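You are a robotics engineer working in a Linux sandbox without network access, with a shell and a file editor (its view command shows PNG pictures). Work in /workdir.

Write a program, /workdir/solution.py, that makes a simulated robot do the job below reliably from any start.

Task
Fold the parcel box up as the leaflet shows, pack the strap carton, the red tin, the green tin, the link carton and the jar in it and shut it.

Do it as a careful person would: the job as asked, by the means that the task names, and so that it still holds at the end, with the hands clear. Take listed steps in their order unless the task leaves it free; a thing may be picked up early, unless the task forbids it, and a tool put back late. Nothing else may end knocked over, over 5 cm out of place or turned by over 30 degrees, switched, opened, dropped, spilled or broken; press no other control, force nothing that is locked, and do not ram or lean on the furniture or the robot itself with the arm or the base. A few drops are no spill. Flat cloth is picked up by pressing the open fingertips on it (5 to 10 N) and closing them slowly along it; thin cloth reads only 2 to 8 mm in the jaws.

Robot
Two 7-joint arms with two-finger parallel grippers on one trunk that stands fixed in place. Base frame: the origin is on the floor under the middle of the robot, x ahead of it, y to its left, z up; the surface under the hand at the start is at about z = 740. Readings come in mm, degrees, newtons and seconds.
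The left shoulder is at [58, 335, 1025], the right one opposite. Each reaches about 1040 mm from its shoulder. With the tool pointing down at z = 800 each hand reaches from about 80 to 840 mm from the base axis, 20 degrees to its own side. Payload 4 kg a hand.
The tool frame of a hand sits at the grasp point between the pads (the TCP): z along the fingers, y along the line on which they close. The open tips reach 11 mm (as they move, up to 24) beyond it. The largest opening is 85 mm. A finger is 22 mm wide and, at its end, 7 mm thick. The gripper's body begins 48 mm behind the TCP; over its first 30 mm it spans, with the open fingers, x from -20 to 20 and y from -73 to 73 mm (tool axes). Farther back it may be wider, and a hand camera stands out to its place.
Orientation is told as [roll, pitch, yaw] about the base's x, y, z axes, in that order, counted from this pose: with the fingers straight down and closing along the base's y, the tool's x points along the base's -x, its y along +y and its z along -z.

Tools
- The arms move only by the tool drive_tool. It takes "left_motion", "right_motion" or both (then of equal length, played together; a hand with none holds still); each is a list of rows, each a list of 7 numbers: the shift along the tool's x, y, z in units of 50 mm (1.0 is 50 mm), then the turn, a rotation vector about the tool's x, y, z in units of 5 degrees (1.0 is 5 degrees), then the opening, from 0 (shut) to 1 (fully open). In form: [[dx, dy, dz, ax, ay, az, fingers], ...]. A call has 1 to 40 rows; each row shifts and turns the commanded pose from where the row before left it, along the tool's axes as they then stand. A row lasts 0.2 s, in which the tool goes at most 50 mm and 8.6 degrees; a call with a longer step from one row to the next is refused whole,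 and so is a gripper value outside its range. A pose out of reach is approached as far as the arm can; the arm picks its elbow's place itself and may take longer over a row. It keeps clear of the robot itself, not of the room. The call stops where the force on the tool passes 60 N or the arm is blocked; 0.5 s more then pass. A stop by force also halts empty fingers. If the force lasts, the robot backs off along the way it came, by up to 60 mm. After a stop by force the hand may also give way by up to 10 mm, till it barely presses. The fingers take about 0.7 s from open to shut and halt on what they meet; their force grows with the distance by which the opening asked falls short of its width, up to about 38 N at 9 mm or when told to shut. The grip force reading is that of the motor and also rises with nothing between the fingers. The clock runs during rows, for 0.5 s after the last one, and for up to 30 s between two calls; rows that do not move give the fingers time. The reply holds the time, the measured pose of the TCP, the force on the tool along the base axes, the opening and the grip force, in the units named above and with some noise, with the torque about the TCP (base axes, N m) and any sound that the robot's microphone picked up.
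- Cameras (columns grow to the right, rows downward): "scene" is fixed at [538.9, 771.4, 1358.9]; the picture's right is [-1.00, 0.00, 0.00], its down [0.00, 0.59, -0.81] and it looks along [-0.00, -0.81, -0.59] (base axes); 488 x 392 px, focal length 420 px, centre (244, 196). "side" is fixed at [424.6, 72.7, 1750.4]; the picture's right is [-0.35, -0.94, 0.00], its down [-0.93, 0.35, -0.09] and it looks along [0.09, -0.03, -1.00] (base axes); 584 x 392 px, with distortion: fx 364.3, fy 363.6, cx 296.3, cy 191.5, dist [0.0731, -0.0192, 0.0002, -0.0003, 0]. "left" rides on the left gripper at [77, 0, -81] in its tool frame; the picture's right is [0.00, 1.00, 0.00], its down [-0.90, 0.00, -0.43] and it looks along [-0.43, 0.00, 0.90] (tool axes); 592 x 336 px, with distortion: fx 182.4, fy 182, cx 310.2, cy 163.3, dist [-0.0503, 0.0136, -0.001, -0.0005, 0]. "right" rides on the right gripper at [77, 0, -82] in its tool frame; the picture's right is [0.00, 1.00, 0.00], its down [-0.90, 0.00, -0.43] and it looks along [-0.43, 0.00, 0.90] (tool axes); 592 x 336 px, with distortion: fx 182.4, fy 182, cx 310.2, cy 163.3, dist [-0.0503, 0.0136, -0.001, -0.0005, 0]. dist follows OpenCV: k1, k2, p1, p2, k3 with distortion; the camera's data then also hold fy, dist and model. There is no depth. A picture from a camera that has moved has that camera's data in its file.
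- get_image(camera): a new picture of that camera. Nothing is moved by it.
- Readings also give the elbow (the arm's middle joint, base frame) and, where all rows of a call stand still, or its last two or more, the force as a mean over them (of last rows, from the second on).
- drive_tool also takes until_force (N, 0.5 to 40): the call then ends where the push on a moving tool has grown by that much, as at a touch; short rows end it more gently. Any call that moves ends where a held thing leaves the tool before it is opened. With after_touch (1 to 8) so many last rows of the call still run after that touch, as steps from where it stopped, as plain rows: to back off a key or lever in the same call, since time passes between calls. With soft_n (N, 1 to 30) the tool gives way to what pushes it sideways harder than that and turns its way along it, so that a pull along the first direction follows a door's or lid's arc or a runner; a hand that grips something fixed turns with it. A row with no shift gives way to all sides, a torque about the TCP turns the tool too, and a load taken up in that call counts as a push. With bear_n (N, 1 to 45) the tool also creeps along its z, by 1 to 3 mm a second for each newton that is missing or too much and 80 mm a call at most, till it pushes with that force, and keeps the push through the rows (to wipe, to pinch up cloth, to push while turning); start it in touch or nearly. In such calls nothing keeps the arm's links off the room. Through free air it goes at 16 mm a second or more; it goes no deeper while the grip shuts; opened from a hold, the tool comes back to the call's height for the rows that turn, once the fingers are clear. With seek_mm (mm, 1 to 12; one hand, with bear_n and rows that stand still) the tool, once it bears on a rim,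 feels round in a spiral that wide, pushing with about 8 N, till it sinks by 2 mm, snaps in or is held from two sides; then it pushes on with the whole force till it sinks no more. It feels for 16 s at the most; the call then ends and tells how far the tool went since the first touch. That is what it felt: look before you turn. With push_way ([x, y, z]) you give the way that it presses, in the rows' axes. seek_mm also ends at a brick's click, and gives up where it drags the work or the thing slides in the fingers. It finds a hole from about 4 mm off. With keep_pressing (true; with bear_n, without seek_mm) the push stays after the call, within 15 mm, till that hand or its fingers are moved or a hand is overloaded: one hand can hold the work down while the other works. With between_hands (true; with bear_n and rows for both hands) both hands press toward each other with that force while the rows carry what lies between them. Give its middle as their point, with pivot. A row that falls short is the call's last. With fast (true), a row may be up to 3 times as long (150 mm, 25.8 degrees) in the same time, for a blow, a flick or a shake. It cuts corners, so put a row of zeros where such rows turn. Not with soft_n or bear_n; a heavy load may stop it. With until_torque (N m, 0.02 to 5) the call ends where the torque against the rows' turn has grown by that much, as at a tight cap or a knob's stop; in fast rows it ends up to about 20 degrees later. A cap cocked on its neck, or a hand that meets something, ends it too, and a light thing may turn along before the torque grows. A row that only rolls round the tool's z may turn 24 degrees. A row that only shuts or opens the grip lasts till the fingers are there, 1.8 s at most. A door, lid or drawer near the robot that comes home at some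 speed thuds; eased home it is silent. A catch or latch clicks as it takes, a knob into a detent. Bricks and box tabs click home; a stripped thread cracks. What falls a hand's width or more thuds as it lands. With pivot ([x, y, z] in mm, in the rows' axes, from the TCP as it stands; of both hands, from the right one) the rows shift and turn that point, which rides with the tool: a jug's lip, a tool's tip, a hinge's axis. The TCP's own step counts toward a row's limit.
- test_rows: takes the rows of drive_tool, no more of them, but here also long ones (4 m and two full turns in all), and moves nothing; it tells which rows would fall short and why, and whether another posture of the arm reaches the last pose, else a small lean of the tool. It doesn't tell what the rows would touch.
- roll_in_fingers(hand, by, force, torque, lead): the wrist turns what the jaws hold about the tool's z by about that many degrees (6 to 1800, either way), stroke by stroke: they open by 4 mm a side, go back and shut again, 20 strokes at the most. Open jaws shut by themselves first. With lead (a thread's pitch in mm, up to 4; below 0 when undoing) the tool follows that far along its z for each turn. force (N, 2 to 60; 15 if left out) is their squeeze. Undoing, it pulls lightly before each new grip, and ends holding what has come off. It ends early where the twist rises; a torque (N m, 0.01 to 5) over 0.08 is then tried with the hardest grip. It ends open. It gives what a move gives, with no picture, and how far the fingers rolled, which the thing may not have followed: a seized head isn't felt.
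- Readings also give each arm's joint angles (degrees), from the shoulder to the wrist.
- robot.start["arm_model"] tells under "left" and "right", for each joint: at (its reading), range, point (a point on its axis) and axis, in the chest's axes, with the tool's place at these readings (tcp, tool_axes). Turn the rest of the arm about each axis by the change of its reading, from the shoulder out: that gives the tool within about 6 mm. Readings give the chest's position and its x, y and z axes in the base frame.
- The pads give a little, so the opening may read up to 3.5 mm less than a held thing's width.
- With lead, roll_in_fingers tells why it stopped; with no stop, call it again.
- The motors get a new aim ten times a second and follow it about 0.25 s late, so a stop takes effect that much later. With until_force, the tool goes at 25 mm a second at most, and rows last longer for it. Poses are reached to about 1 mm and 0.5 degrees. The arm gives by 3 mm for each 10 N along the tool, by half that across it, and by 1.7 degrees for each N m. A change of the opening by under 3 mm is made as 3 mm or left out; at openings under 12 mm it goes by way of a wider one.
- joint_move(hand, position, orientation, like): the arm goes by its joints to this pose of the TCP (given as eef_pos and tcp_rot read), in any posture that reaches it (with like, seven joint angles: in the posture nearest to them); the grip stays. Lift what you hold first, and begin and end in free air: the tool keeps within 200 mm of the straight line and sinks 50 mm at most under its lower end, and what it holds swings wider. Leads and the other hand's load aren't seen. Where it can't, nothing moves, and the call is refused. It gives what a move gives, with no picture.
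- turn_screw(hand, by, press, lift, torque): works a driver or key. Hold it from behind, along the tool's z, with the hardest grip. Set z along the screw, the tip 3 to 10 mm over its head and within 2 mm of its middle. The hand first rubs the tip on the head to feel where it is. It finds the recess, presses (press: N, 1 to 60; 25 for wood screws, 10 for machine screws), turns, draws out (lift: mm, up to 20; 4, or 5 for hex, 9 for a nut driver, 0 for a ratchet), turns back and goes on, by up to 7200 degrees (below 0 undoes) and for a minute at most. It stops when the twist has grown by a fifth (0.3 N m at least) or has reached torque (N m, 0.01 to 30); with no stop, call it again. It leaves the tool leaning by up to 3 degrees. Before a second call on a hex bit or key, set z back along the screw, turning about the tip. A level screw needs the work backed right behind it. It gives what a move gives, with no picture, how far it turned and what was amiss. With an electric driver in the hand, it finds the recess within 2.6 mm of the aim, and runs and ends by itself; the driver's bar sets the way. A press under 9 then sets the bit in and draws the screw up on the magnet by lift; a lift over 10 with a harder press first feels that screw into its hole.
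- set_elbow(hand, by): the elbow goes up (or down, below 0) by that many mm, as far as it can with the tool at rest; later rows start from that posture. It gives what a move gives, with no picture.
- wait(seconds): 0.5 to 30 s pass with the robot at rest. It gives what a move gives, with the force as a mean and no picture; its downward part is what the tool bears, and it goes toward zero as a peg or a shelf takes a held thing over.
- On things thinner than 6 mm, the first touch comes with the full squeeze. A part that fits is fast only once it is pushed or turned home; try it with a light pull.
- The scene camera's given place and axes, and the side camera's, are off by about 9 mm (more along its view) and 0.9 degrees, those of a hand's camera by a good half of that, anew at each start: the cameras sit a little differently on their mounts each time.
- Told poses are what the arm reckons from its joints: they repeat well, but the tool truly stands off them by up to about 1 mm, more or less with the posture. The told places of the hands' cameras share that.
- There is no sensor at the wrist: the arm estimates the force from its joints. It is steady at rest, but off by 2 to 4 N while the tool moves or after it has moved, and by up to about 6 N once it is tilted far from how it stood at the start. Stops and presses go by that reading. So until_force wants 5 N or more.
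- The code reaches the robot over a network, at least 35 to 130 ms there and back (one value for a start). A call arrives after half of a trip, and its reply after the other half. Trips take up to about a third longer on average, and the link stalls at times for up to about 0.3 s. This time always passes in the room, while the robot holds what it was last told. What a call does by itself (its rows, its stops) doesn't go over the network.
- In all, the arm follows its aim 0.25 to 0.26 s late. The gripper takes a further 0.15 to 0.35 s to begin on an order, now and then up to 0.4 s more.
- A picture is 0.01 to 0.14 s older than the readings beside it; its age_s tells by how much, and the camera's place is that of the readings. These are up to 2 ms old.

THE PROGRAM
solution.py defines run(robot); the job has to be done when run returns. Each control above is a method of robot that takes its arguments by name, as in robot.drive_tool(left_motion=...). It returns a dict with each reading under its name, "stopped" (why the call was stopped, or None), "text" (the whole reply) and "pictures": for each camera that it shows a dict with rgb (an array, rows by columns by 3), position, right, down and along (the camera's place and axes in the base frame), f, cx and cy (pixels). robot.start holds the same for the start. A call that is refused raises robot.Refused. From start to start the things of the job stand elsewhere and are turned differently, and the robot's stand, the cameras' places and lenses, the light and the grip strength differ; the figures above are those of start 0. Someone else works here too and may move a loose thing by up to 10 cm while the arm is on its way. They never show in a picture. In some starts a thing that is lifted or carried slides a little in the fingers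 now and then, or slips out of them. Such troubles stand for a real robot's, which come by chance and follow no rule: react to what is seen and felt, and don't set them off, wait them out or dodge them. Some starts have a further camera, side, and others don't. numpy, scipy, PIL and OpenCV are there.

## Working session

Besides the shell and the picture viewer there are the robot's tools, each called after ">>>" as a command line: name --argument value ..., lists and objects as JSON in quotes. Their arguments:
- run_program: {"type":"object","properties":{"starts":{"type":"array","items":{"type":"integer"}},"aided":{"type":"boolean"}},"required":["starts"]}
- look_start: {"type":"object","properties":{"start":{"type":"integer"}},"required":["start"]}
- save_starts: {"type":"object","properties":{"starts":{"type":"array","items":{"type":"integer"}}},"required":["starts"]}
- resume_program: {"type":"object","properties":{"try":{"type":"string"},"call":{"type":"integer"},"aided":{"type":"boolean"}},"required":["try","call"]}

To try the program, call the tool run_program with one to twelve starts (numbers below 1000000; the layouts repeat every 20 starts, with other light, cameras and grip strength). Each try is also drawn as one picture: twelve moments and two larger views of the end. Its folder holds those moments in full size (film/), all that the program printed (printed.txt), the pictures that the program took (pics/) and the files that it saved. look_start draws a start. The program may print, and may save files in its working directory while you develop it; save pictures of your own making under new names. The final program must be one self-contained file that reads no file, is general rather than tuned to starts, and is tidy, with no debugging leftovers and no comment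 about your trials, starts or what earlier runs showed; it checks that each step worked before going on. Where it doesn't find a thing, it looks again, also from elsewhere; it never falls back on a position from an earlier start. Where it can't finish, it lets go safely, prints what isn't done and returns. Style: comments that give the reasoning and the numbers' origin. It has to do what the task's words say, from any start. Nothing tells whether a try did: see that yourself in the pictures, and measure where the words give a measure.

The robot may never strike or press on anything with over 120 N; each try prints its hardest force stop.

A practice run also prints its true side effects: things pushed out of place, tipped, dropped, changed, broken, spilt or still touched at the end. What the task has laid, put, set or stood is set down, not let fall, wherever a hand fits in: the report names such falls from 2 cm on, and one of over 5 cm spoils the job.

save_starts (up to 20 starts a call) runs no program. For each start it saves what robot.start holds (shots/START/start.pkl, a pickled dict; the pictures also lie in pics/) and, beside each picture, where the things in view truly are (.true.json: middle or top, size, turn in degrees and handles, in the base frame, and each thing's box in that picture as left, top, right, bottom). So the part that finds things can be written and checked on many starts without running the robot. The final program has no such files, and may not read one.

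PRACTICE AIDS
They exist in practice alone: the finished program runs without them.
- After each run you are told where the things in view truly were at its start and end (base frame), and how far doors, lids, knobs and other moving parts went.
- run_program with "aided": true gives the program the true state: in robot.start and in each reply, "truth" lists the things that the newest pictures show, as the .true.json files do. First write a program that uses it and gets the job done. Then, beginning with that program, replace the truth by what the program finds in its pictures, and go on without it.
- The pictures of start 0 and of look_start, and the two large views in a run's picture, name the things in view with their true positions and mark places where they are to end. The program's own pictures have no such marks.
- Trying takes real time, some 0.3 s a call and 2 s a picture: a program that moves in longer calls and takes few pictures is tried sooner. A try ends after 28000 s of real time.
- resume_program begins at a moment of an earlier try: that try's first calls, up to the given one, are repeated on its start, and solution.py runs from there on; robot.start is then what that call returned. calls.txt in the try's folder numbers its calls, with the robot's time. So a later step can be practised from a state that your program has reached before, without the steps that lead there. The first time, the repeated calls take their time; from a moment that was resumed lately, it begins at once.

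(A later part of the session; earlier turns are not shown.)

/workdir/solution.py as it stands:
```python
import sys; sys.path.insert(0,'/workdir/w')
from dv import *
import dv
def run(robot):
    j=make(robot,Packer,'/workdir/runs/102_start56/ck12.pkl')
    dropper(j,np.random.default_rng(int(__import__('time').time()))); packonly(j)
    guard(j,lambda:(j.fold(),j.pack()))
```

```bash
cd /workdir/w && wc -l p/*.py && cat p/f_pack.py
```

```text
  147 p/a_model.py
  229 p/b_vision.py
  171 p/c_rig.py
  183 p/c_things.py
  215 p/d_job.py
  419 p/e_fold.py
  400 p/f_pack.py
 1764 total


# ---------------------------------------------------------------------------------------------
# Packing and shutting.
# ---------------------------------------------------------------------------------------------
BITE = 14.0                              # the fingertips go this far down from a standing thing's top
SQUEEZE = 12.0                           # asked that much narrower than a thing, the grip is at its hardest
CARRY = 58.0                             # a carried thing's foot: 13 mm over the walls, in case it slides
HOVER = 75.0                             # the fingertips' height for a close look


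def astride(tip, camera, pitch, gap):
    """A hand that is pitched about the line on which its fingers close."""
    return Pose(tip, camera, pitch * level(camera), gap)


def hull(pose):
    """Points on the lowest faces of the fingers, of their links, of the gripper's body and of the camera."""
    tips = tip_length(pose.gap)
    points = [(x, s * (pose.gap / 2 + out), tips - up) for x in np.linspace(-11, 11, 5) for s in SIDES
              for out, up in ((0, 0), (6, 0), (13, 6), (24, 45))]
    points += [(x, y, -48) for x in (-20, 20) for y in np.linspace(-73, 73, 7)]
    points += [(x, y, -70) for x in (-35, 50, 75, 100) for y in (-30, 0, 30)]
    return pose.tcp + np.array(points) @ pose.axes.T


def headroom(pose, obstacles):
    """How close a hand passes to any of some points on its way straight down to a pose."""
    apart = hull(pose)[:, None] - obstacles
    apart[..., 2] = np.maximum(apart[..., 2], 0)
    return np.linalg.norm(apart, axis=-1).min()


def sight(pose, point, obstacles):
    """How close the hand camera's line of sight to a point passes to any of some points above that one."""
    ray = pose.tcp + pose.axes @ [CAMERA_OUT, 0, tip_length(0) - CAMERA_UP] - point
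    apart = obstacles[obstacles[:, 2] > point[2] + 10] - point
    return np.linalg.norm(apart - np.outer(np.clip(apart @ ray / (ray @ ray), 0, 1), ray), axis=1).min()


class Packer(Folder):
    """Packs the things and shuts the lid."""

    def __init__(self, rig):
        super().__init__(rig)
        self.views, self.overviews = [], 0
        self.packed = {}                             # the solids of the things in the box, in its frame
        self.handled = {}                            # where the fingers last had to do with a thing
        self.place = None                            # where in the box the thing in hand is to go

    def overview(self):
        """Pictures of the table all round the box; each time they are taken from somewhat other places."""
        self.views, self.overviews = [], self.overviews + 1
        aside = self.overviews % 3 - 1
        for hand in HANDS:
            self.withdraw(OTHER[hand])
            # From this height the fingertips clear the standing leaflets, which are 265 mm high.
            self.views += [self.look(hand, (x, SIGN[hand] * (y - 50 * abs(aside))),
                                     SIGN[hand] * (camera + 40 * aside), 400)
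                           for x, y, camera in ((300, 260, 0), (620, 300, -45), (700, 220, 45))]
        self.room = Room(self.views, self.box)

    def look_in(self, hand):
        """A picture from over the box, which also brings the box's place up to date."""
        self.withdraw(OTHER[hand])
        view = self.look(hand, self.box.world((0, -20, 0)), 0, self.ceiling + CAMERA_UP)
        box, share = self.read([view])
        if share > 0.9:
            self.box = box
        else:
            self.locate()
        return view

    def free_place(self, thing):
        """A thing's place in the box, moved aside if one that was packed before lies within 6 mm of it."""
        def cost(shift):
            overlap = max([thing.inset(solid - (*thing.place + shift, 0), thing.turn).max() + 6
                           for solid in self.packed.values()] + [0])
            return 3 * overlap + np.linalg.norm(shift)
        return thing.place + min((np.array([x, y]) for x in range(-8, 9, 2) for y in range(-8, 9, 2)), key=cost)

    def in_box(self, thing, hand):
        """The middle and axes of a thing that stands in its place, else None."""
        view = self.look_in(hand)
        misfit, foot, yaw = thing.spot(view, self.box.world((*self.place, CARD)), 30, alone=False)
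        return thing.upright(foot, yaw) if misfit < 1 and self.settled(thing, *thing.upright(foot, yaw)) else None

    def settled(self, thing, middle, axes, slack=0.0):
        """Whether a thing lies flat on the box's floor, near enough to its place to leave room for the others."""
        *spot, z = self.box.local(middle)
        aslant = (thing.length - thing.width) / 2 * abs(axes[:, 0] @ level(self.box.yaw + thing.turn + 90))
        return (max(np.linalg.norm(spot - self.place), aslant) < 8 + slack and thing.askew(axes) < 15
                and z - thing.extent(axes, Z) / 2 < CARD + 8)

    def find(self, thing, afresh):
        """Where a thing stands on the table, as well as the overview tells."""
        for again in range(TRIES):
            if again or afresh or not self.views:
                self.overview()
            misfit, foot, yaw = min((thing.spot(view, np.array([*view.eye[:2], self.table]), 340)
                                     for view in self.views), key=lambda found: found[0])
            if misfit < 0.75:                        # stricter than the close look: there is more to mistake
                return foot, yaw
        raise Hitch("it was not found")

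    def track(self, thing):
        """Looks all round the place where a thing was last handled for how it lies now, else gives None."""
        last, others = self.handled.pop(thing), [self.box.world(solid) for solid in self.packed.values()]
        self.overview()
        hand = "left" if last[1] > 0 else "right"
        self.withdraw(OTHER[hand])
        grid = Grid((*last[:2], self.table + 20), 300, 2.0)
        evidence = thing.evidence(self.look(hand, last, 0, 400), grid, others)
        # A patch of its colour and size stands out; one that has fallen seldom gets further than 100 mm.
        small, large = (cv2.GaussianBlur(evidence, (0, 0), thing.width / part) for part in (8, 2.5))
        score = small - 0.5 * large - np.linalg.norm(grid.points() - last, axis=-1) / 400
        score[self.room.inside(grid.points()) < 0] = -9
        obstacles = self.obstacles()
        for _ in range(3):
            spot = grid.place(*np.unravel_index(np.argmax(score), score.shape))
            score[np.linalg.norm(grid.points() - spot, axis=-1) < 35] = -9
            hand, views = "left" if spot[1] > 0 else "right", []
            self.withdraw(OTHER[hand])
            for camera in range(-150, 151, 60):
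                pose = self.rig.in_reach(hand, Pose(spot + Z * HOVER, camera, gap=80))
                if headroom(pose, obstacles) > 12 and self.room.clearance(hull(pose), tall=True).min() > 15:
                    self.rig.fly(hand, pose, self.table + self.ceiling, still=3)
                    views.append(self.picture(hand))
            if len(views) > 1 and (lying := thing.trace(views, spot, self.box, others)):
                return lying
        return None

    def obstacles(self):
        return np.concatenate([self.box.carry(RIM_PANEL, RIM_PLACE), *map(self.box.world, self.packed.values())])

    def berth(self, thing, flip, pitch, height, gap):
        """The hand with a thing in its place; height is that of the fingertips over the box's floor."""
        return astride(self.box.world((*self.place, CARD + height)), self.box.yaw + thing.turn + flip, pitch, gap)

    def awkwardness(self, hand, pose, obstacles):
        """What speaks against bringing a hand down to a pose: its reach, the wrist's roll, what is in its way."""
        spans = [self.rig.span(hand, pose.but(Z * z)) for z in (0, HOVER)]
        roll = abs(wrap(pose.camera - heading(pose.wrist - self.rig.shoulder[hand])))
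        fingers = pose.tip + np.outer(SIDES, pose.axes[:, 1]) * (pose.gap / 2 + 10)
        room = headroom(pose, obstacles)
        return (20 * max(0, NEAREST - min(spans), max(spans) - FARTHEST) + 0.03 * roll + max(0, roll - 140)
                + 2 * max(0, 12 - room) + 40 * max(0, 5 - room) + max(0, 14 - self.room.clearance(fingers).min()) ** 2
                + 3 * max(0, 15 - self.room.clearance(hull(pose), tall=True).min()))

    def plan(self, thing, foot, yaw):
        """For a standing thing: the hand, the camera's heading at it, its flip in the box, and the pitch in both."""
        obstacles, height, options = self.obstacles(), thing.height - BITE, []
        for hand in HANDS:
            for pitch in (0, -7, 7, -14, 14):
                put, flip = min((self.awkwardness(hand, self.berth(thing, flip, pitch, height, thing.width + 10),
                                                  obstacles), flip) for flip in (0, 180))
                for camera in range(0, 360, 15) if thing.round else (yaw, yaw + 180):
                    grip = astride(foot + Z * height, camera, pitch, thing.width + 24)
                    hidden = 3 * max(0, 30 - sight(grip.but(z=self.table + HOVER), foot + Z * thing.height, obstacles))
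                    options.append((put + self.awkwardness(hand, grip, obstacles) + hidden + 2 * abs(pitch)
                                    + 30 * (SIGN[hand] * foot[1] < 0), hand, camera, flip, pitch))
        return min(options)[1:]

    def seize(self, hand, thing, grip, width):
        """Comes down astride a thing and grips it."""
        self.handled[thing] = grip.tip
        self.descend(hand, grip, 8)
        # Lying askew, it may turn in the grip till its narrowest side is between the fingers.
        narrowest = width if thing.round else min(width, thing.height)
        self.rig.move(hand, grip.but(gap=width).opened(narrowest - SQUEEZE), still=6)
        if not self.holds(hand) or self.rig.gap(hand) > width + 4:
            raise Hitch("the fingers missed it")

    def holds(self, hand):
        """The pads give, so the gap may read up to 3.5 mm narrower than the thing."""
        return self.rig.gap(hand) > self.rig.aim[hand].gap + SQUEEZE - 5

    def pick(self, thing, foot, yaw):
        """Grips a thing that stands on the table, after a close look. Gives the hand and how it is to be put."""
        height = thing.height - BITE
        for _ in range(TRIES):
            hand, camera, flip, pitch = self.plan(thing, foot, yaw)
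            self.withdraw(OTHER[hand])
            self.lift(hand)
            self.travel(hand, astride(foot + Z * HOVER, camera, pitch, thing.width + 24))
            self.rig.wait(0.5)
            view, expected = self.picture(hand), (foot, yaw)
            misfit, foot, yaw = thing.spot(view, foot, 130)
            if misfit > 1:
                raise Hitch("it is no longer where it was")
            foot, yaw = thing.measure(view, foot, yaw)
            turn = 0 if thing.round else wrap(2 * (yaw - expected[1])) / 2
            if np.linalg.norm(foot - expected[0]) < 12 and abs(turn) < 12:
                break
        grip = astride(foot + Z * height, camera + turn, pitch, thing.width + 24)
        self.rig.move(hand, grip.but(z=foot[2] + thing.height + 30))
        self.seize(hand, thing, grip, thing.width)
        return hand, (flip, pitch, height, thing.width), height

    def retrieve(self, thing, middle, axes):
        """Grips a thing as it lies. Pitched one way here and the other in the box, the hand turns it flat, or nearly."""
        if not thing.round:
            ways = sorted(axes.T[thing.length > 60:], key=lambda axis: abs(axis[2]))
            closings = [heading(axis) for axis in ways if abs(axis[2]) < abs(ways[0][2]) + 0.3]
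        elif thing.askew(axes) > 15:
            closings = [heading(axes[:, 2]) + 90]
        else:
            closings = range(0, 180, 15)
        obstacles, pitches, options = self.obstacles(), (0, -15, 15, -30, 30), []
        for hand in HANDS:
            for camera in [closing + side for closing in closings for side in (-90, 90)]:
                width = thing.extent(axes, level(camera + 90))
                # The fingertips go 2 mm past its middle, if need be a little to one side or less deep.
                takes = [min(((self.awkwardness(hand, grip, obstacles) + abs(aside) + 2 * up, grip)
                              for aside, up in ((0, 0), (-5, 0), (5, 0), (0, 4))
                              for grip in [astride(middle + aside * level(camera) + Z * (up - 2), camera, pitch, width + 12)]),
                             key=lambda take: take[0]) for pitch in pitches]
                for cost, grip in takes:
                    for flip in (0, 180):
                        for pitch in pitches:
                            turn = self.berth(thing, flip, pitch, 0, width).axes @ grip.axes.T
                            height = thing.extent(turn @ axes, Z) / 2 + (turn @ (grip.tip - middle))[2]
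                            # Let go under about 50 degrees, each of the things falls flat by itself.
                            askew = thing.askew(turn @ axes)
                            options.append((cost + askew + 10 * max(0, askew - 40) + 0.2 * abs(pitch) + 3 * max(0, width - thing.width)
                                            + 0.2 * np.linalg.norm(grip.lean), hand, grip, (flip, pitch, height, width)))
        options = sorted(options, key=lambda option: option[0])[:200]
        _, hand, grip, put = min(options, key=lambda option: option[0] + self.awkwardness(
            option[1], self.berth(thing, *option[3][:3], option[3][3] + 10), obstacles))
        self.withdraw(OTHER[hand])
        self.lift(hand)
        self.travel(hand, grip.but(Z * (thing.extent(axes, Z) / 2 + 25)))
        self.seize(hand, thing, grip, put[3])
        return hand, put, max(grip.tip[2] - self.table, put[2])

    def carry(self, hand, goal, hang):
        """Takes what hangs that far under the fingertips to above a pose, low and round the open lid."""
        height = self.table + CARRY + hang

        def detour(pose):
            x, y, _ = self.box.local(pose.tip)
            wide = np.copysign(max(abs(x), WING_X + 75), x)
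            corners = [(x, y, 0), (wide, y, 0), (wide, 0, 0)] if y > 40 and abs(x) + y > 190 else [(x, y, 0)]
            return [Pose([*self.box.world(corner)[:2], height], pose.camera, pose.lean, pose.gap) for corner in corners]
        if self.rig.aim[hand].tip[2] < height + 10:
            out = detour(self.rig.aim[hand])
            self.rig.move(hand, out[0], step=15, laden=True)
            self.rig.move(hand, *out, step=25, laden=True)
        back = detour(goal)[::-1]
        self.rig.fly(hand, back[0], self.rig.aim[hand].tip[2], step=25, laden=True)
        self.rig.move(hand, *back, step=25, still=3, laden=True)
        if not self.holds(hand):
            raise Hitch("it slipped out")

    def set_down(self, hand, goal):
        """Lowers a held thing till it stands, and lets go."""
        self.rig.move(hand, goal.but(z=self.rig.aim[hand].tip[2]), laden=True)
        self.rig.move(hand, goal.but(-8 * Z), step=5, until_force=7, laden=True)
        here = self.rig.pose(hand)
        # One that slid in the fingers stands early too, but by less than any thing is high.
        if here.tip[2] > goal.tip[2] + 15:
            raise Hitch("it came down on something")
        here = here.opened(self.rig.gap(hand) + 12)
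        self.rig.move(hand, here, still=5)
        self.rig.move(hand, here.but(z=self.table + HOVER + 20), step=15)

    def bring(self, thing, hand, put, hang):
        """Sets a held thing in its place. If that fails with it still in the fingers, it is put back."""
        source = self.rig.aim[hand]

        def goal():
            return self.berth(thing, *put).opened(source.gap)
        try:
            self.carry(hand, goal(), hang)
            # A picture from this close can't place the box, but it shows whether it is still there.
            box, share = self.read([self.picture(hand)])
            if share < 0.8 or np.linalg.norm(box.origin - self.box.origin) + 2 * abs(box.yaw - self.box.yaw) > 6:
                self.look_in(hand)
                self.withdraw(OTHER[hand])
                self.carry(hand, goal(), hang)
            self.set_down(hand, goal())
        except Hitch:
            if self.holds(hand):
                self.carry(hand, source, hang)
                self.set_down(hand, source)
            raise
        finally:
            self.handled[thing] = self.rig.aim[hand].tip

    def stow(self, thing, number):
        """Finds a thing, takes it to its place and looks whether it is there."""
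        self.place = self.free_place(thing)
        lying = thing in self.handled and self.track(thing)
        if not (lying and self.settled(thing, *lying, slack=3 * max(number - 2, 0))):
            hand, put, hang = self.retrieve(thing, *lying) if lying else self.pick(thing, *self.find(thing, number))
            self.bring(thing, hand, put, hang)
            lying = self.in_box(thing, hand)
        if lying:
            self.packed[thing] = self.box.local(thing.solid(*lying))
        return bool(lying)

    def tilt_lid(self, frame):
        """Sets the crease between the back wall and the lid, which then rests at about 35 degrees."""
        lean = self.reaching_lean(frame, -15, 235)
        self.begin(frame, frame.pose(-15, 200, self.ceiling, 90, (lean, 0)))
        self.hold_corner(frame)
        self.swing_lid(frame, -15, lean, 64)
        self.locate()

    def tuck_flap(self, frame):
        """One finger pushes the lid down while the other bends the flap in, till it is behind the front wall."""
        def span(front, back, z):
            return frame.pose(0, (front + back) / 2, z, 0, gap=back - front)

        def behind(back, lid, out):
            y, z = self.on_lid(back, lid, out)
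            return span(y - STROKE, y, z + 3)
        back, lid = self.box.angles["back"], self.box.angles["lid"]
        first = behind(back - 14, lid - 6, 112).but(z=behind(back, lid, 108).tip[2])
        self.begin(frame, first.but(z=self.table + self.ceiling))
        self.hold_corner(frame)
        self.rig.move(frame.hand, first, step=15)
        # The finger slides toward the crease as the lid comes down, so that the other passes the flap.
        way = [behind(b, max(a, lid + 3), out) for b, a, out in (
            (back + 10, 38, 112), (80, 38, 110), (90, 40, 100), (90, 50, 88), (90, 60, 76), (90, 68, 66))]
        self.rig.move(frame.hand, *way, step=8)
        # The flap then points straight down, inside the front wall, and is let go as it enters.
        self.rig.move(frame.hand, span(-69, 6, 72), step=3, still=2)
        for deepest in (-49, -44):
            for front, z in ((-59, 72), (deepest, 72), (deepest, 66), (deepest, 60)):
                self.rig.move(frame.hand, span(front, 6, z), step=3, still=2)
            if self.rig.lag(frame.hand)[2] < 4:      # entering, it holds the hand up by 2.5 mm; on the wall, by 6
                break
        for front, z in ((-57, 55), (-69, 53)):
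            self.rig.move(frame.hand, span(front, 6, z), step=3, still=2)
        self.rig.move(frame.hand, span(-75, 6, 53), span(-75, 6, 44), step=3, until_force=15)
        if frame.local(self.rig.pose(frame.hand).tip)[2] < 52:
            # The lid creeps open until its wings have snapped past the back ears. That takes about
            # 8 N at its edge, so the finger goes there low enough to keep the flap in.
            self.rig.move(frame.hand, span(-75, 6, 57), span(-82, -42, 60), step=6, still=3)
            self.rig.move(frame.hand, span(-82, -42, 38), step=3, until_force=20)
            self.rig.wait(SETTLE)
        here = self.rig.aim[frame.hand]
        self.rig.move(frame.hand, here.but(Z * 20), here.but(z=self.table + 160), step=8)
        self.box.angles.update(back=88, lid=90)
        self.doubts["flap"] = (30, 120)
        self.locate()

    def press_lid(self, frame):
        """Presses the lid's edge home, a little past level."""
        self.withdraw(frame.other)
        self.travel(frame.hand, frame.pose(0, -45, 90, 0), 110)
        self.rig.move(frame.hand, frame.pose(0, -45, 43, 0), step=3, until_force=20)
        self.rig.wait(SETTLE)
        self.rig.move(frame.hand, frame.pose(0, -45, 70, 0), step=4)
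        self.box.angles.update(back=88, lid=92)
        self.locate()

    def ajar(self):
        """The lid's angle to the level. Under 15 degrees the flap's edge is below the front wall's top."""
        return 180 - self.box.angles["back"] - self.box.angles["lid"]

    def shut(self, number):
        self.doubts.update(back=(24, 96), lid=(-9, 99))
        self.outlooks = across(20) + [(250, 0, 0)]   # only a slanting view shows a lid that is ajar
        if self.box.angles["lid"] < 25:
            self.tilt_lid(Frame.of(self.box, self.nearer_hand()))
        if self.ajar() > 15:
            self.tuck_flap(Frame.of(self.box, self.nearer_hand()))
        if self.ajar() <= 15:
            self.press_lid(Frame.of(self.box, self.nearer_hand()))
        return self.ajar() < 6

    def place_for_packing(self, number):
        """The raised lid mustn't come to hang over a thing, or close beside it."""
        return self.slide(540, [(x, y, 0) for x in (-120, -60, 0, 60, 120) for y in (90, 130)],
                          [(x, y, 0) for x in (-100, 100) for y in (-60, 90)]) or number

    def pack(self):
        if self.box.origin[0] > 600:                 # the front wall is on the far side, at the end of the reach
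            self.attempt("sliding the box", self.place_for_packing)
        for thing in THINGS:
            self.attempt("packing the " + thing.name, self.stow, thing)
        self.attempt("shutting the lid", self.shut)


def run(robot):
    job = Packer(Rig(robot))
    stages = {"finding the blank": job.survey, "folding the box": job.fold, "packing and shutting it": job.pack}
    try:
        for stage in list(stages):
            stages[stage]()
            del stages[stage]
    except (Hitch, robot.Refused) as hitch:
        print(f"Gave up, since {hitch}. Not done: {', '.join(stages)}.")
    for hand in HANDS:
        try:
            job.withdraw(hand)
        except (Hitch, robot.Refused) as hitch:
            print(f"The {hand} hand could not be taken clear: {hitch}")
```

```bash
cd /workdir/w && cat p/c_things.py
```

```text
# ---------------------------------------------------------------------------------------------
# The things to pack.
# ---------------------------------------------------------------------------------------------
# Ranges of warmth and tint. In the box, grey takes on much of the card's warmth.
GREY, RED = ((0.2, 0.87), (-0.22, 0.22)), ((0.6, 9), (-9, -0.25))
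GREEN, YELLOW = ((-9, 0.9), (0.22, 9)), ((0.9, 9), (0.25, 9))


class Thing:
    """One of the things: a block, or a can if it is as long as wide.

    hue is the range of warmth and of tint of its body. zones paint its top, from the rim inward:
    between which distances from the outline it has which warmth, tint and light. limit lies midway
    between its own misfit in poor light and that of what looks most like it. place is where it goes
    in the box, and turn its long side's heading.
    """

    def __init__(self, name, size, hue, zones, limit, place, turn):
        self.name, self.hue, self.zones, self.limit, self.place, self.turn = name, hue, zones, limit, place, turn
        self.length, self.width, self.height = size
        self.round = self.length == self.width
        # Points about its middle, some 6 mm apart. For a can each layer's square is drawn in to a disc.
        cube = np.stack(np.meshgrid(*[np.linspace(-0.5, 0.5, 2 * (side // 12) + 2) for side in size]), -1).reshape(-1, 3)
        cube = cube[np.abs(cube).max(1) == 0.5]
        if self.round:
            cube[:, :2] *= (np.abs(cube[:, :2]).max(1) / np.linalg.norm(cube[:, :2], axis=1))[:, None]
        self.skin = cube * size

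    def inset(self, points, yaw):
        """How far points, counted from its middle, lie inside its outline."""
        x, y, _ = np.abs(np.moveaxis(points @ turned(Z, yaw), -1, 0))
        return self.width / 2 - np.hypot(x, y) if self.round else np.minimum(self.length / 2 - x, self.width / 2 - y)

    def solid(self, middle, axes):
        return middle + self.skin @ axes.T

    def upright(self, foot, yaw):
        """Its middle and axes when it stands."""
        return foot + Z * self.height / 2, turned(Z, yaw)

    def extent(self, axes, way):
        return np.ptp(self.skin @ axes.T @ way)

    def askew(self, axes):
        """By how many degrees it is off lying flat. A block is low enough on its side too."""
        return float(np.degrees(np.arccos(min(np.abs(axes[2, 2 if self.round else 1:]).max(), 1))))

    def shading(self, light, stamp, rim, middle):
        """The misfit of the contrast between its middle and its rim, which holds in shade too."""
        return 2 * (cv2.filter2D(light, -1, middle - rim) - self.zones[1][2][2] + self.zones[0][2][2]) ** 2

    def spot(self, view, centre, half, alone=True):
        """The likeliest place for it in a square around a foot point: (misfit, foot, yaw).

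        A misfit under 1 is a match. If it stands alone, bare table must show around it.
        """
        grid, stamp = Grid(centre + Z * self.height, half + 70, 2.0), Grid((0, 0, 0), 70, 2.0).points()
        points = grid.points()
        colours = np.nan_to_num(np.stack(view.colours(points), -1), nan=-9)
        # Strong colours vary more with blur, and light with the hand's shadow and with glare.
        errors = [np.minimum(np.sum(((colours - (warmth, tint, light)) / (
            0.14 + 0.35 * abs(warmth), 0.1 + 0.5 * abs(tint), 1.3)) ** 2, -1), 3).astype(np.float32)
            for _, _, (warmth, tint, light) in self.zones]
        bare = view.kinds(points)[1].astype(np.float32)
        # Nearly level rays show walls, not tops.
        slant = np.linalg.norm((points - view.eye)[..., :2], axis=-1) / (view.eye[2] - grid.z)
        best = (np.inf, centre, 0.0)
        for yaw in [0] if self.round else range(0, 180, 6):
            inset = self.inset(stamp, yaw)
            rim, middle, around = (zone / zone.sum() for low, high, *_ in (*self.zones, (-14, -5))
                                   for zone in [((inset >= low) & (inset <= high)).astype(np.float32)])
            misfit = (0.5 * cv2.filter2D(errors[0], -1, rim) + 0.5 * cv2.filter2D(errors[1], -1, middle)
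                      + self.shading(colours[..., 2], stamp, rim, middle) + np.maximum(slant - 0.8, 0) ** 2
                      + alone * 2 * (1 - cv2.filter2D(bare, -1, around)) ** 2)[35:-35, 35:-35] / self.limit
            row, column = np.unravel_index(np.argmin(misfit), misfit.shape)
            if misfit[row, column] < best[0]:
                best = (float(misfit[row, column]), grid.place(row + 35, column + 35) - Z * self.height, float(yaw))
        return best

    def measure(self, view, foot, yaw):
        """Its foot point and yaw more exactly, by its whole outline in the colour of its rim."""
        rim = np.array(self.zones[0][2][:2]) * 0.8
        for reach, turns in ((12, np.arange(-20, 21, 4)), (3, np.arange(-4, 4.1, 0.5))):
            area, stamp = Grid(foot, 80 + reach, 0.5), Grid(foot, 80, 0.5)
            share = np.stack(view.colours(area.points())[:2], -1) @ rim / (rim @ rim)
            evidence = np.nan_to_num(np.clip(2 * share - 1, -1, 1)).astype(np.float32)
            turns = [0] if self.round else turns
            scores = []
            for turn in turns:
                inside = view.shadow([self.solid(*self.upright(foot, yaw + turn))], stamp)
                scores.append(cv2.matchTemplate(evidence, inside.astype(np.float32), cv2.TM_CCORR))
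            # Blur makes the peak flat, so its middle is taken.
            scores = np.array(scores)
            weight = np.maximum(scores - scores.max() + 60, 0)
            turn, row, column = np.indices(scores.shape).reshape(3, -1) @ weight.ravel() / weight.sum()
            foot = foot + np.array([0.5 * row - reach, 0.5 * column - reach, 0])
            yaw += np.interp(turn, range(len(turns)), turns)
        return foot, yaw

    def evidence(self, view, grid, others):
        """1 where its body's colour shows, and -1 where card or bare table does.

        Grey tells nothing where it may belong to one of the other things, given as solids.
        """
        points = grid.points()
        warmth, tint, _ = view.colours(points)
        (coolest, warmest), (low, high) = self.hue
        own = (warmth > coolest) & (warmth < warmest) & (tint > low) & (tint < high)
        evidence = np.where(own, 1, np.where(np.logical_or(*view.kinds(points)), -1, -0.2))
        unknown = np.isnan(warmth) | (view.shadow(others, grid) > 0) & (np.abs(tint) < GREY[1][1])
        return np.where(unknown, 0, evidence).astype(np.float32)

    def trace(self, views, spot, box, others):
        """How it lies, in whatever way, by its outline in pictures from all round a spot.

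        Gives its middle and axes, or None if what is there has another shape.
        """
        table, best = box.origin[2], (-np.inf, spot)
        for z in range(10, 71, 10):                  # the pictures agree on the plane through its middle
            grid = Grid((*spot[:2], table + z), 45, 1.5)
            score = cv2.GaussianBlur(sum(self.evidence(view, grid, others) for view in views), (0, 0), self.width / 6)
            if score.max() > best[0]:
                best = (score.max(), grid.place(*np.unravel_index(np.argmax(score), score.shape)))
        start, seen = best[1], []
        grid, eyes = Grid(start, 0.8 * self.length + 30, 1.25), [view.eye for view in views]
        for view, eye in zip(views, eyes):           # card that stands between it and the camera may hide it
            screens = [solid for solid, (R, t) in zip(box.solids(), box.panels())
                       if ((eye - t) @ R[:, 2]) * ((start - t) @ R[:, 2]) < 0]
            evidence = self.evidence(view, grid, others)
            seen.append(np.where(view.shadow(screens, grid) & (evidence < 0), 0, evidence))
        seen = np.array(seen)

        def outlines(middle, axes):
            return np.array([grid.draw([cast(self.solid(middle, axes), eye, grid.z)]) for eye in eyes])

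        def rated(middle, axes):
            middle = middle + Z * max(0, table + self.extent(axes, Z) / 2 - middle[2])
            return np.sum(seen * outlines(middle, axes)), middle, axes
        # A random search: many attitudes first, then ever smaller steps from the best few.
        dice = np.random.default_rng(0)
        guesses = [rated(start, axes) for axes in Rotation.random(300, random_state=0).as_matrix()]
        for keep, size, count in ((16, 6, 80), (4, 2.5, 150), (1, 1, 300)):
            guesses = sorted(guesses, key=lambda guess: -guess[0])[:keep]
            for k in np.repeat(range(keep), count):
                step = dice.normal(0, size, 6) * (dice.random(6) < 0.5)
                guess = rated(guesses[k][1] + step[:3], turned(step[3:], 100 / self.length) @ guesses[k][2])
                guesses[k] = max(guesses[k], guess, key=lambda guess: guess[0])
        inside = outlines(*guesses[0][1:])
        around = np.array([cv2.dilate(layer, np.ones((9, 9), np.uint8)) for layer in inside]) - inside
        right, wrong = np.sum(inside * (seen > 0)), np.sum(inside * (seen < -0.5)) + np.sum(around * (seen > 0))
        self.q = (right / inside.sum(), wrong / max(right, 1))
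        return guesses[0][1:] if right > 0.15 * inside.sum() and wrong < 0.35 * right else None


class Jar(Thing):
    """It is hardly more coloured than a stain on the table, but has a white ring all round its dark label."""

    def shading(self, light, stamp, rim, middle):
        inset, angle = self.inset(stamp, 0), np.degrees(np.arctan2(stamp[..., 1], stamp[..., 0]))
        contrasts = []
        for toward in range(0, 360, 60):
            ring, label = ((np.abs(wrap(angle - toward)) <= 30) & (inset >= low) & (inset <= high)
                           for low, high in ((-0.5, 2.7), (3.5, 7.5)))
            contrasts.append(cv2.filter2D(light, -1, (ring / ring.sum() - label / label.sum()).astype(np.float32)))
        return 1.2 * np.exp(-10 * np.maximum(np.min(contrasts, 0), -0.1))


# Sizes and colours are measured in close pictures. The places leave 5 mm beside each thing for
# opening the fingers, which are 14 mm thick, and keep clear of where the wings and the flap go in.
THINGS = (
    Thing("strap carton", (100, 28, 19), GREY, [(1, 8, (0.44, 0, -0.65)), (11, 14, (0.76, 0.07, -0.25))],
          0.9, (-40, -23), 0),
    Thing("red tin", (51, 51, 24), RED, [(1, 4, (1.7, -0.62, -0.8)), (14, 26, (0.46, 0.03, 0.3))],
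          1.4, (-50, 25), 90),
    Thing("green tin", (51, 51, 24), GREEN, [(1, 4, (-0.17, 0.66, -0.5)), (13, 26, (0.32, -0.02, -0.3))],
          1.3, (50, 25), 90),
    Thing("link carton", (42, 28, 19), YELLOW, [(1, 4, (1.65, 0.44, 0.05)), (5, 14, (1.9, 0.52, 0))],
          0.9, (52, -26), 90),
    Jar("jar", (33, 33, 28), GREY, [(0, 3, (0.3, 0.01, 0.15)), (5, 17, (0.18, 0.04, -0.3))],
        0.9, (0, 33), 0),
)
```

```bash
cd /workdir/w && cat mk build.py && cat dv.py && cat lq lp ed.py && ls /workdir | head -30; ls /workdir/tries 2>/dev/null | tail -12
```

```text
#!/bin/bash
# mk [run ckN [extra python line]] : writes the dev stub
ck=None; pre="j.survey(),"
if [ -n "$1" ]; then ck="'$(ls -d /workdir/runs/$1*)/ck$2.pkl'"; pre=""; grep "^STEP $2 " $(ls -d /workdir/runs/$1*)/log.txt; fi
python3 /workdir/w/build.py
cat > /workdir/solution.py <<F
import sys; sys.path.insert(0,'/workdir/w')
from dv import *
import dv
def run(robot):
    j=make(robot,Packer,$ck)
    $3
    guard(j,lambda:(${pre}j.fold(),j.pack()))
F
import glob,sys
src=''.join(open(f).read() for f in sorted(glob.glob('/workdir/w/p/*.py')))
open('/workdir/w/sol.py','w').write(src)
if len(sys.argv)>1: open('/workdir/solution.py','w').write(src)
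"dev wrapper: records pictures and truth, checkpoints, logs"
import sys,pickle,os,traceback,numpy as np
sys.path.insert(0,'/workdir/w')
import sol, dev
from sol import *
np.set_printoptions(precision=1,suppress=True,linewidth=200)
class Spy:
    def __init__(s,robot): s.r=robot; s.start=robot.start; s.Refused=robot.Refused; s.n=0; s.pics=[]; s.J=[]; s.T={}; s.note(robot.start); s.job=None
    def note(s,r):
        s.fresh={t['name']:t for t in r.get('truth',[])}; s.T.update(s.fresh)
    def __getattr__(s,k):
        f=getattr(s.r,k)
        def g(**kw):
            s.n+=1; r=f(**kw)
            if k=='get_image':
                s.note(r); j=s.job
                s.pics.append(dict(r['pictures'][kw['camera']],cam=kw['camera'],truth=r.get('truth'),n=s.n,mount=j and j.mounts.get(kw['camera'],np.zeros(6)).copy(),box=j and j.box and j.box.but(),aim=j and dict(j.rig.aim)))
            else:
                s.J.append((s.n,k,{h:(r[h+'_joint angles'],r[h+'_elbow'],r[h+'_eef_pos'],r[h+'_tcp_rot']) for h in HANDS}))
                x=[l for l in r['text'].split('\n') if not l.startswith(('time_s','left_','right_','chest','left joints','right joints','stops so far','hardest press'))]
                if x: log('   TXT',s.n,' / '.join(x)[:230])
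            return r
        return g
    def dump(s): pickle.dump(s.pics,open('pics.pkl','wb')); pickle.dump(s.J,open('J.pkl','wb'))
LOG=[]; HIDE=['back ear']
def log(*a): LOG.append(' '.join(str(x) for x in a)); open('log.txt','w').write('\n'.join(LOG)+'\n')
def short(n): return (n if isinstance(n,str) else ''.join(w[0] for w in n[0].split()).upper()+'-+'[n[1]>0])
def tname(n):
    if isinstance(n,str): return 'parcel box '+{'front':'front wall','top':'wall top','inner':'inner wall','back':'back wall','lid':'lid','flap':'lid flap'}[n]
    return 'parcel box '+('right ' if n[1]>0 else 'left ')+{'wing':'lid wing'}.get(n[0],n[0])
def state(j,spy,only=None):
    b=j.box; t=spy.fresh.get('parcel box'); s=f'box {b.origin[:2]} {b.yaw:.1f}'
    if t: s+=f" err {b.local(t['centre'])[:2]} {wrap(t['yaw']-b.yaw):.1f}"
    for n,a in b.angles.items():
        tr=spy.fresh.get(tname(n))
        if (only and n in only) or (tr and abs(tr['now']-a)>4): s+=f" {short(n)}={a:.0f}({tr['now']:.0f})" if tr else f" {short(n)}={a:.0f}"
    return s
def make(robot,cls,ck=None):
    spy=Spy(robot); j=cls(Rig(spy)); spy.job=j; j.spy=spy; j.skip=0
    if ck:
        d=pickle.load(open(ck,'rb')); j.__dict__.update(d['job']); j.rig.aim=d['aim']; spy.n=d['n']; j.skip=d['k']
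    j.k=0
    read,attempt=j.read,j.attempt
    def read2(views,*a,**k):
        doubts=j.doubts; b,s=read(views,*a,**k); old=j.box; j.box=b; log(f'  pic{len(spy.pics)-1} n{spy.n} share {s:.2f}',state(j,spy,doubts)); j.box=old; return b,s
    def attempt2(what,step,*a):
        j.k+=1
        if j.k<=j.skip: return
        pickle.dump(dict(job={k:v for k,v in j.__dict__.items() if k not in('rig','spy','skip','k') and not callable(v) and k!='views'},aim=j.rig.aim,n=spy.n,k=j.k-1),open(f'ck{j.k}.pkl','wb'))
        log(f'STEP {j.k} call {spy.n} t={j.rig.last["time_s"]:.0f}',what,[x for x in a if isinstance(x,int)])
        def step2(*b):
            if b[-1]: log(' RETRY',b[-1])
            try: return step(*b)
            except Hitch as e: log(' HITCH',e,[l.strip() for l in traceback.format_exc().split('\n') if 'sol.py' in l][-4:-1]); raise
        return attempt(what,step2,*a)
    j.read,j.attempt=read2,attempt2
    if hasattr(j,'packed'): j.packed={[t for t in THINGS if t.name==k.name][0]:v for k,v in j.packed.items()}; j.packed={k:(j.box.local(k.solid(*k.upright(*v))) if isinstance(v,tuple) else v) for k,v in j.packed.items()}; j.handled={}
    def tr(th,foot,yaw):
        t=spy.T.get(th.name); return f"{foot[:2]} {yaw:.0f}"+(f" err {(foot-t['centre'])[:2]} {0 if th.round else wrap(2*(yaw-t['yaw']))/2:.0f} tilt {t['tilt']} z {t['foot_top_z'][0]-740:.0f}" if t else '')
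    if hasattr(j,'find'):
        find,plan,inb=j.find,j.plan,j.in_box
        def find2(th,n): r=find(th,n); log('  find',tr(th,*r)); return r
        def plan2(th,f,y): r=plan(th,f,y); log('  plan',f[:2],r); return r
        def inb2(th,v):
            r=inb(th,v); t=spy.fresh.get(th.name); log(f'  inbox pic{len(spy.pics)-1}',bool(r),t and f"off {j.box.local(t['centre'])[:2]-j.place} {round(wrap(2*(t['yaw']-j.box.yaw-th.turn))/2)*(not th.round)} tilt {t['tilt']}"); return r
        j.find,j.plan,j.in_box=find2,plan2,inb2
        tra,se,br=Thing.trace,j.seize,j.bring
        def tra2(th,views,spot,box,others):
            r=tra(th,views,spot,box,others); t=spy.T.get(th.name)
            log(f'  trace pic{len(spy.pics)-len(views)}+{len(views)} spot {box.local(spot)[:2]} true {box.local(t["centre"])} tilt {t["tilt"]} q',np.round(th.q,2).tolist(),r and f"err {r[0]-t['centre']} tilt {np.degrees(np.arccos(abs(r[1][2,2]))):.0f}")
            spy.cases.append(dict(name=th.name,truth=t,close=list(range(len(spy.pics)-len(views),len(spy.pics))),inbox=len(spy.pics)-1,spot=spot,others=others,box=box.but(),packed={})); pickle.dump(spy.cases,open('cases.pkl','wb'))
            return r
        def se2(h,th,g,w): log(f'  seize {h} {j.box.local(g.tip)} cam {g.camera:.0f} lean {g.lean[:2]} w {w:.0f} room {headroom(g,j.obstacles()):.0f}'); return se(h,th,g,w)
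        def br2(th,h,put,hang): log('  bring',np.array(put),f'gap {j.rig.gap(h):.0f} room {headroom(j.berth(th,*put[:3],put[3]+10),j.obstacles()):.0f}'); return br(th,h,put,hang)
        j.seize,j.bring=se2,br2; spy.cases=[]
        if not hasattr(Thing,'spied'): Thing.trace=tra2
        me=Thing.measure
        def me2(th,v,f,y): r=me(th,v,f,y); log(f'  measure pic{len(spy.pics)-1}',tr(th,*r)); return r
        if not hasattr(Thing,'spied'): Thing.measure=me2; Thing.spied=1
    return j
def guard(j,f):
    try: f()
    except Hitch as e: log('FAILED',e); print('FAILED',e)
    finally: j.spy.dump()
    try:
        for h in HANDS: j.withdraw(h)
    except Hitch as e: log('HITCH at end',e)
    log('END',j.rig.last['time_s'])
def peek(j,tag,frame=None,cams=('scene',),hands=HANDS):
    "true angles, box place and forces now"
    T={}
    for c in cams:
        r=j.spy.get_image(camera=c); T.update({t['name']:t for t in r.get('truth',[])})
    b=frame.box if frame else j.box; t=T.get('parcel box'); s=f'  {tag} n{j.spy.n}'
    for h in hands:
        p=j.rig.pose(h).tip; F=j.rig.force(h)@turned(Z,b.yaw); L=b.local(p)
        if frame: L=L*[frame.side,1,1]; F=F*[frame.side,1,1]
        if L[2]<140: s+=f' {h[0]}{L} F{F}'+(f' g{j.rig.gap(h):.1f}' if j.rig.gap(h)>2 else '')
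    if t: s+=f" | {b.local(t['centre'])} {wrap(t['yaw']-b.yaw):.1f} t{t['tilt']}"
    for n in PATTERN:
        if n!='base' and n[0]!='tab':
            tr=T.get(tname(n))
            if tr and abs(tr['now'])>1 and n[0] not in HIDE: s+=f" {short(n)}={tr['now']:.0f}"
    log(s)
def trace(j,frame,want=lambda p:p[2]<70,split=3,cams=('scene',),limit=None):
    mv=j.rig.move; n0=j.spy.n
    def move(h,*w,**k):
        if not want(frame.local(w[-1].tip)): return mv(h,*w,**k)
        parts=[[p] for p in w] if len(w)<=split else [w]
        for p in parts:
            mv(h,*p,**k); peek(j,frame.local(p[-1].tip),frame,cams)
        if limit and j.spy.n>n0+limit: raise SystemExit
    j.rig.move=move
def upto(j,f):
    def stop(*a): raise SystemExit
    j.locate=stop
    try: f()
    except SystemExit: pass
    except Hitch as e: log('HITCH',e)
def tucktrace(j,cams=('scene',)):
    tf=j.tuck_flap
    def t2(frame):
        mv=j.rig.move; dv_hide=HIDE[:]; HIDE[:]=['back ear','front ear','side','wing']
        trace(j,frame,want=lambda p:abs(p[0])<20 and p[2]<140,split=10,cams=cams)
        try: tf(frame)
        finally: j.rig.move=mv
    j.tuck_flap=t2
def forces(j,lo,hi):
    spy=j.spy; r=spy.r
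    class W:
        def __getattr__(s,k):
            f=getattr(r,k)
            if not callable(f) or k=='Refused': return f
            def g(**kw):
                x=f(**kw)
                if lo<=spy.n<=hi and k!='get_image': log('   F',spy.n,[q for q in kw],*[(h[0],np.round(x[h+'_ft_force']),x.get(h+'_mean force'),round(x[h+'_eef_pos'][2],1),x[h+'_finger_gap'],x[h+'_finger_force']) for h in HANDS],x['stopped'])
                return x
            return g
    spy.r=W()
def offset_tuck(j,dy):
    tf=j.tuck_flap; done=[]
    def t2(frame):
        if not done: j.box=j.box.but(shift=-dy*level(j.box.yaw+90)); frame=Frame(j.box,frame.side); done.append(1)
        tf(frame)
    j.tuck_flap=t2
def flaptrace(j):
    cr=j.crease; HIDE[:]=['back ear','front ear','side','wing','f','t','i']
    def c2(hand,name,*a):
        frame=Frame.of(j.box,hand); mv=j.rig.move
        trace(j,frame,want=lambda p:p[2]<45,split=13)
        try: cr(hand,name,*a)
        finally: j.rig.move=mv; j.spy.dump(); raise SystemExit
    j.crease=c2
def dropper(j,rng,share=1.0,kinds=None):
    "the first carry of each thing lets go near a wall or over a packed thing"
    real,br=j.carry,j.bring; done=set(); now=[None]
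    def bring(th,*a): now[0]=th; return br(th,*a)
    def carry(hand,goal,hang):
        thing=now[0]
        if thing in done or rng.random()>share: done.add(thing); return real(hand,goal,hang)
        done.add(thing)
        height=j.table+CARRY+hang; here=j.rig.aim[hand]; wide=thing.width+8
        fr=Frame.of(j.box,hand); kind=rng.choice(kinds or (['side','side','side','front','on'] if j.packed else ['side','side','side','front']))
        d=rng.uniform(-.4,.4)*(thing.width if thing.round else (thing.length+thing.width)/2)
        if kind=='side': p=fr.point(106+d,rng.uniform(-40,10)); way=level(fr.way(180+rng.uniform(-25,25)))
        elif kind=='front': p=fr.point(rng.uniform(-60,70),-66-d); way=level(fr.way(110+rng.uniform(-25,25)))
        else: f=j.box.world(list(j.packed.values())[rng.integers(len(j.packed))].mean(0)); p=f+rng.uniform(-25,25,3); way=level(fr.way(180))
        cam=goal.camera+(0 if thing.round else rng.uniform(-25,25))
        at=Pose([p[0],p[1],height],cam,goal.lean,here.gap)
        real(hand,at.but(-42*way),hang)
        j.rig.move(hand,at.but(-18*way),at.but(6*way,gap=wide),at.but(30*way,gap=wide),step=25)
        log('  DROP',thing.name,kind,round(d))
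        raise Hitch('dropped')
    j.carry,j.bring=carry,bring
def packonly(j):
    j.attempt0=j.attempt
    j.attempt=lambda what,*a: None if what.startswith('shutting') else j.attempt0(what,*a)
#!/bin/bash
# short logs of run N: only trouble, with the step it belongs to
for d in $(ls -d /workdir/runs/$1*); do echo "== $d"; python3 - $d <<'F'
import sys,re
step=None;last=''
for l in open(sys.argv[1]+'/log.txt').read().split('\n'):
    if l.startswith('STEP'): step=l; continue
    if 'held thing left the tool' in l and step and 'packing' not in step: continue
    if 'hardest press' in l and 'leant' not in l and 'stopped' not in l: continue
    if 'as far as the arm can: row 1' in l and 'stopped' not in l or 'changed by as much as was asked' in l or 'heard: click' in l: continue
    bad=any(k in l for k in('HITCH','RETRY','FAILED','TXT','END'))
    m=re.search(r'share ([\d.]+) box .* err \[\s*(\S+)\s+(\S+)\s*\] (\S+)',l)
    if m and 'packing' not in (step or '') and (float(m[1])<0.85 or max(abs(float(m[2])),abs(float(m[3])))>3 or abs(float(m[4]))>1.5): bad=True
    m=re.search(r'inbox \S+ (\w+) off \[\s*(\S+)\s+(\S+)\s*\]',l)
    if m and (m[1]!='True' or max(abs(float(m[2])),abs(float(m[3])))>4): bad=True
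    if bad:
        if step and 'END' not in l: print(step); step=None
        if 'RETRY' in l and last: print(last[:150])
        print(re.sub(r'File "/workdir/w/sol.py", ','',l)[:260]); last=''
    elif l.strip(): last=l
F
done
#!/bin/bash
d=$(ls -d /workdir/runs/[01]* | tail -1); date; grep -v "^  pic[0-9]* n\|^  measure\|^  plan\|out of reach\|as much as was asked\|RETRY\|HITCH dropped" $d/log.txt | sed 's/\[.File.*//' | cut -c1-170; grep -v "dropped$" $d/printed.txt | tail -8
def path(f): return '/workdir/w/p/'+f+('' if f.endswith('.py') else '.py')
def sub(f,a,b,n=None):
    s=open(path(f)).read(); assert a in s,(f,a); open(path(f),'w').write(s.replace(a,b))
def block(f,a,z,new):
    s=open(path(f)).read(); i=s.index(a); j=s.index(z,i+1) if z else len(s); open(path(f),'w').write(s[:i]+new+s[j:])
pics
runs
shots
solution.py
start0
w
```

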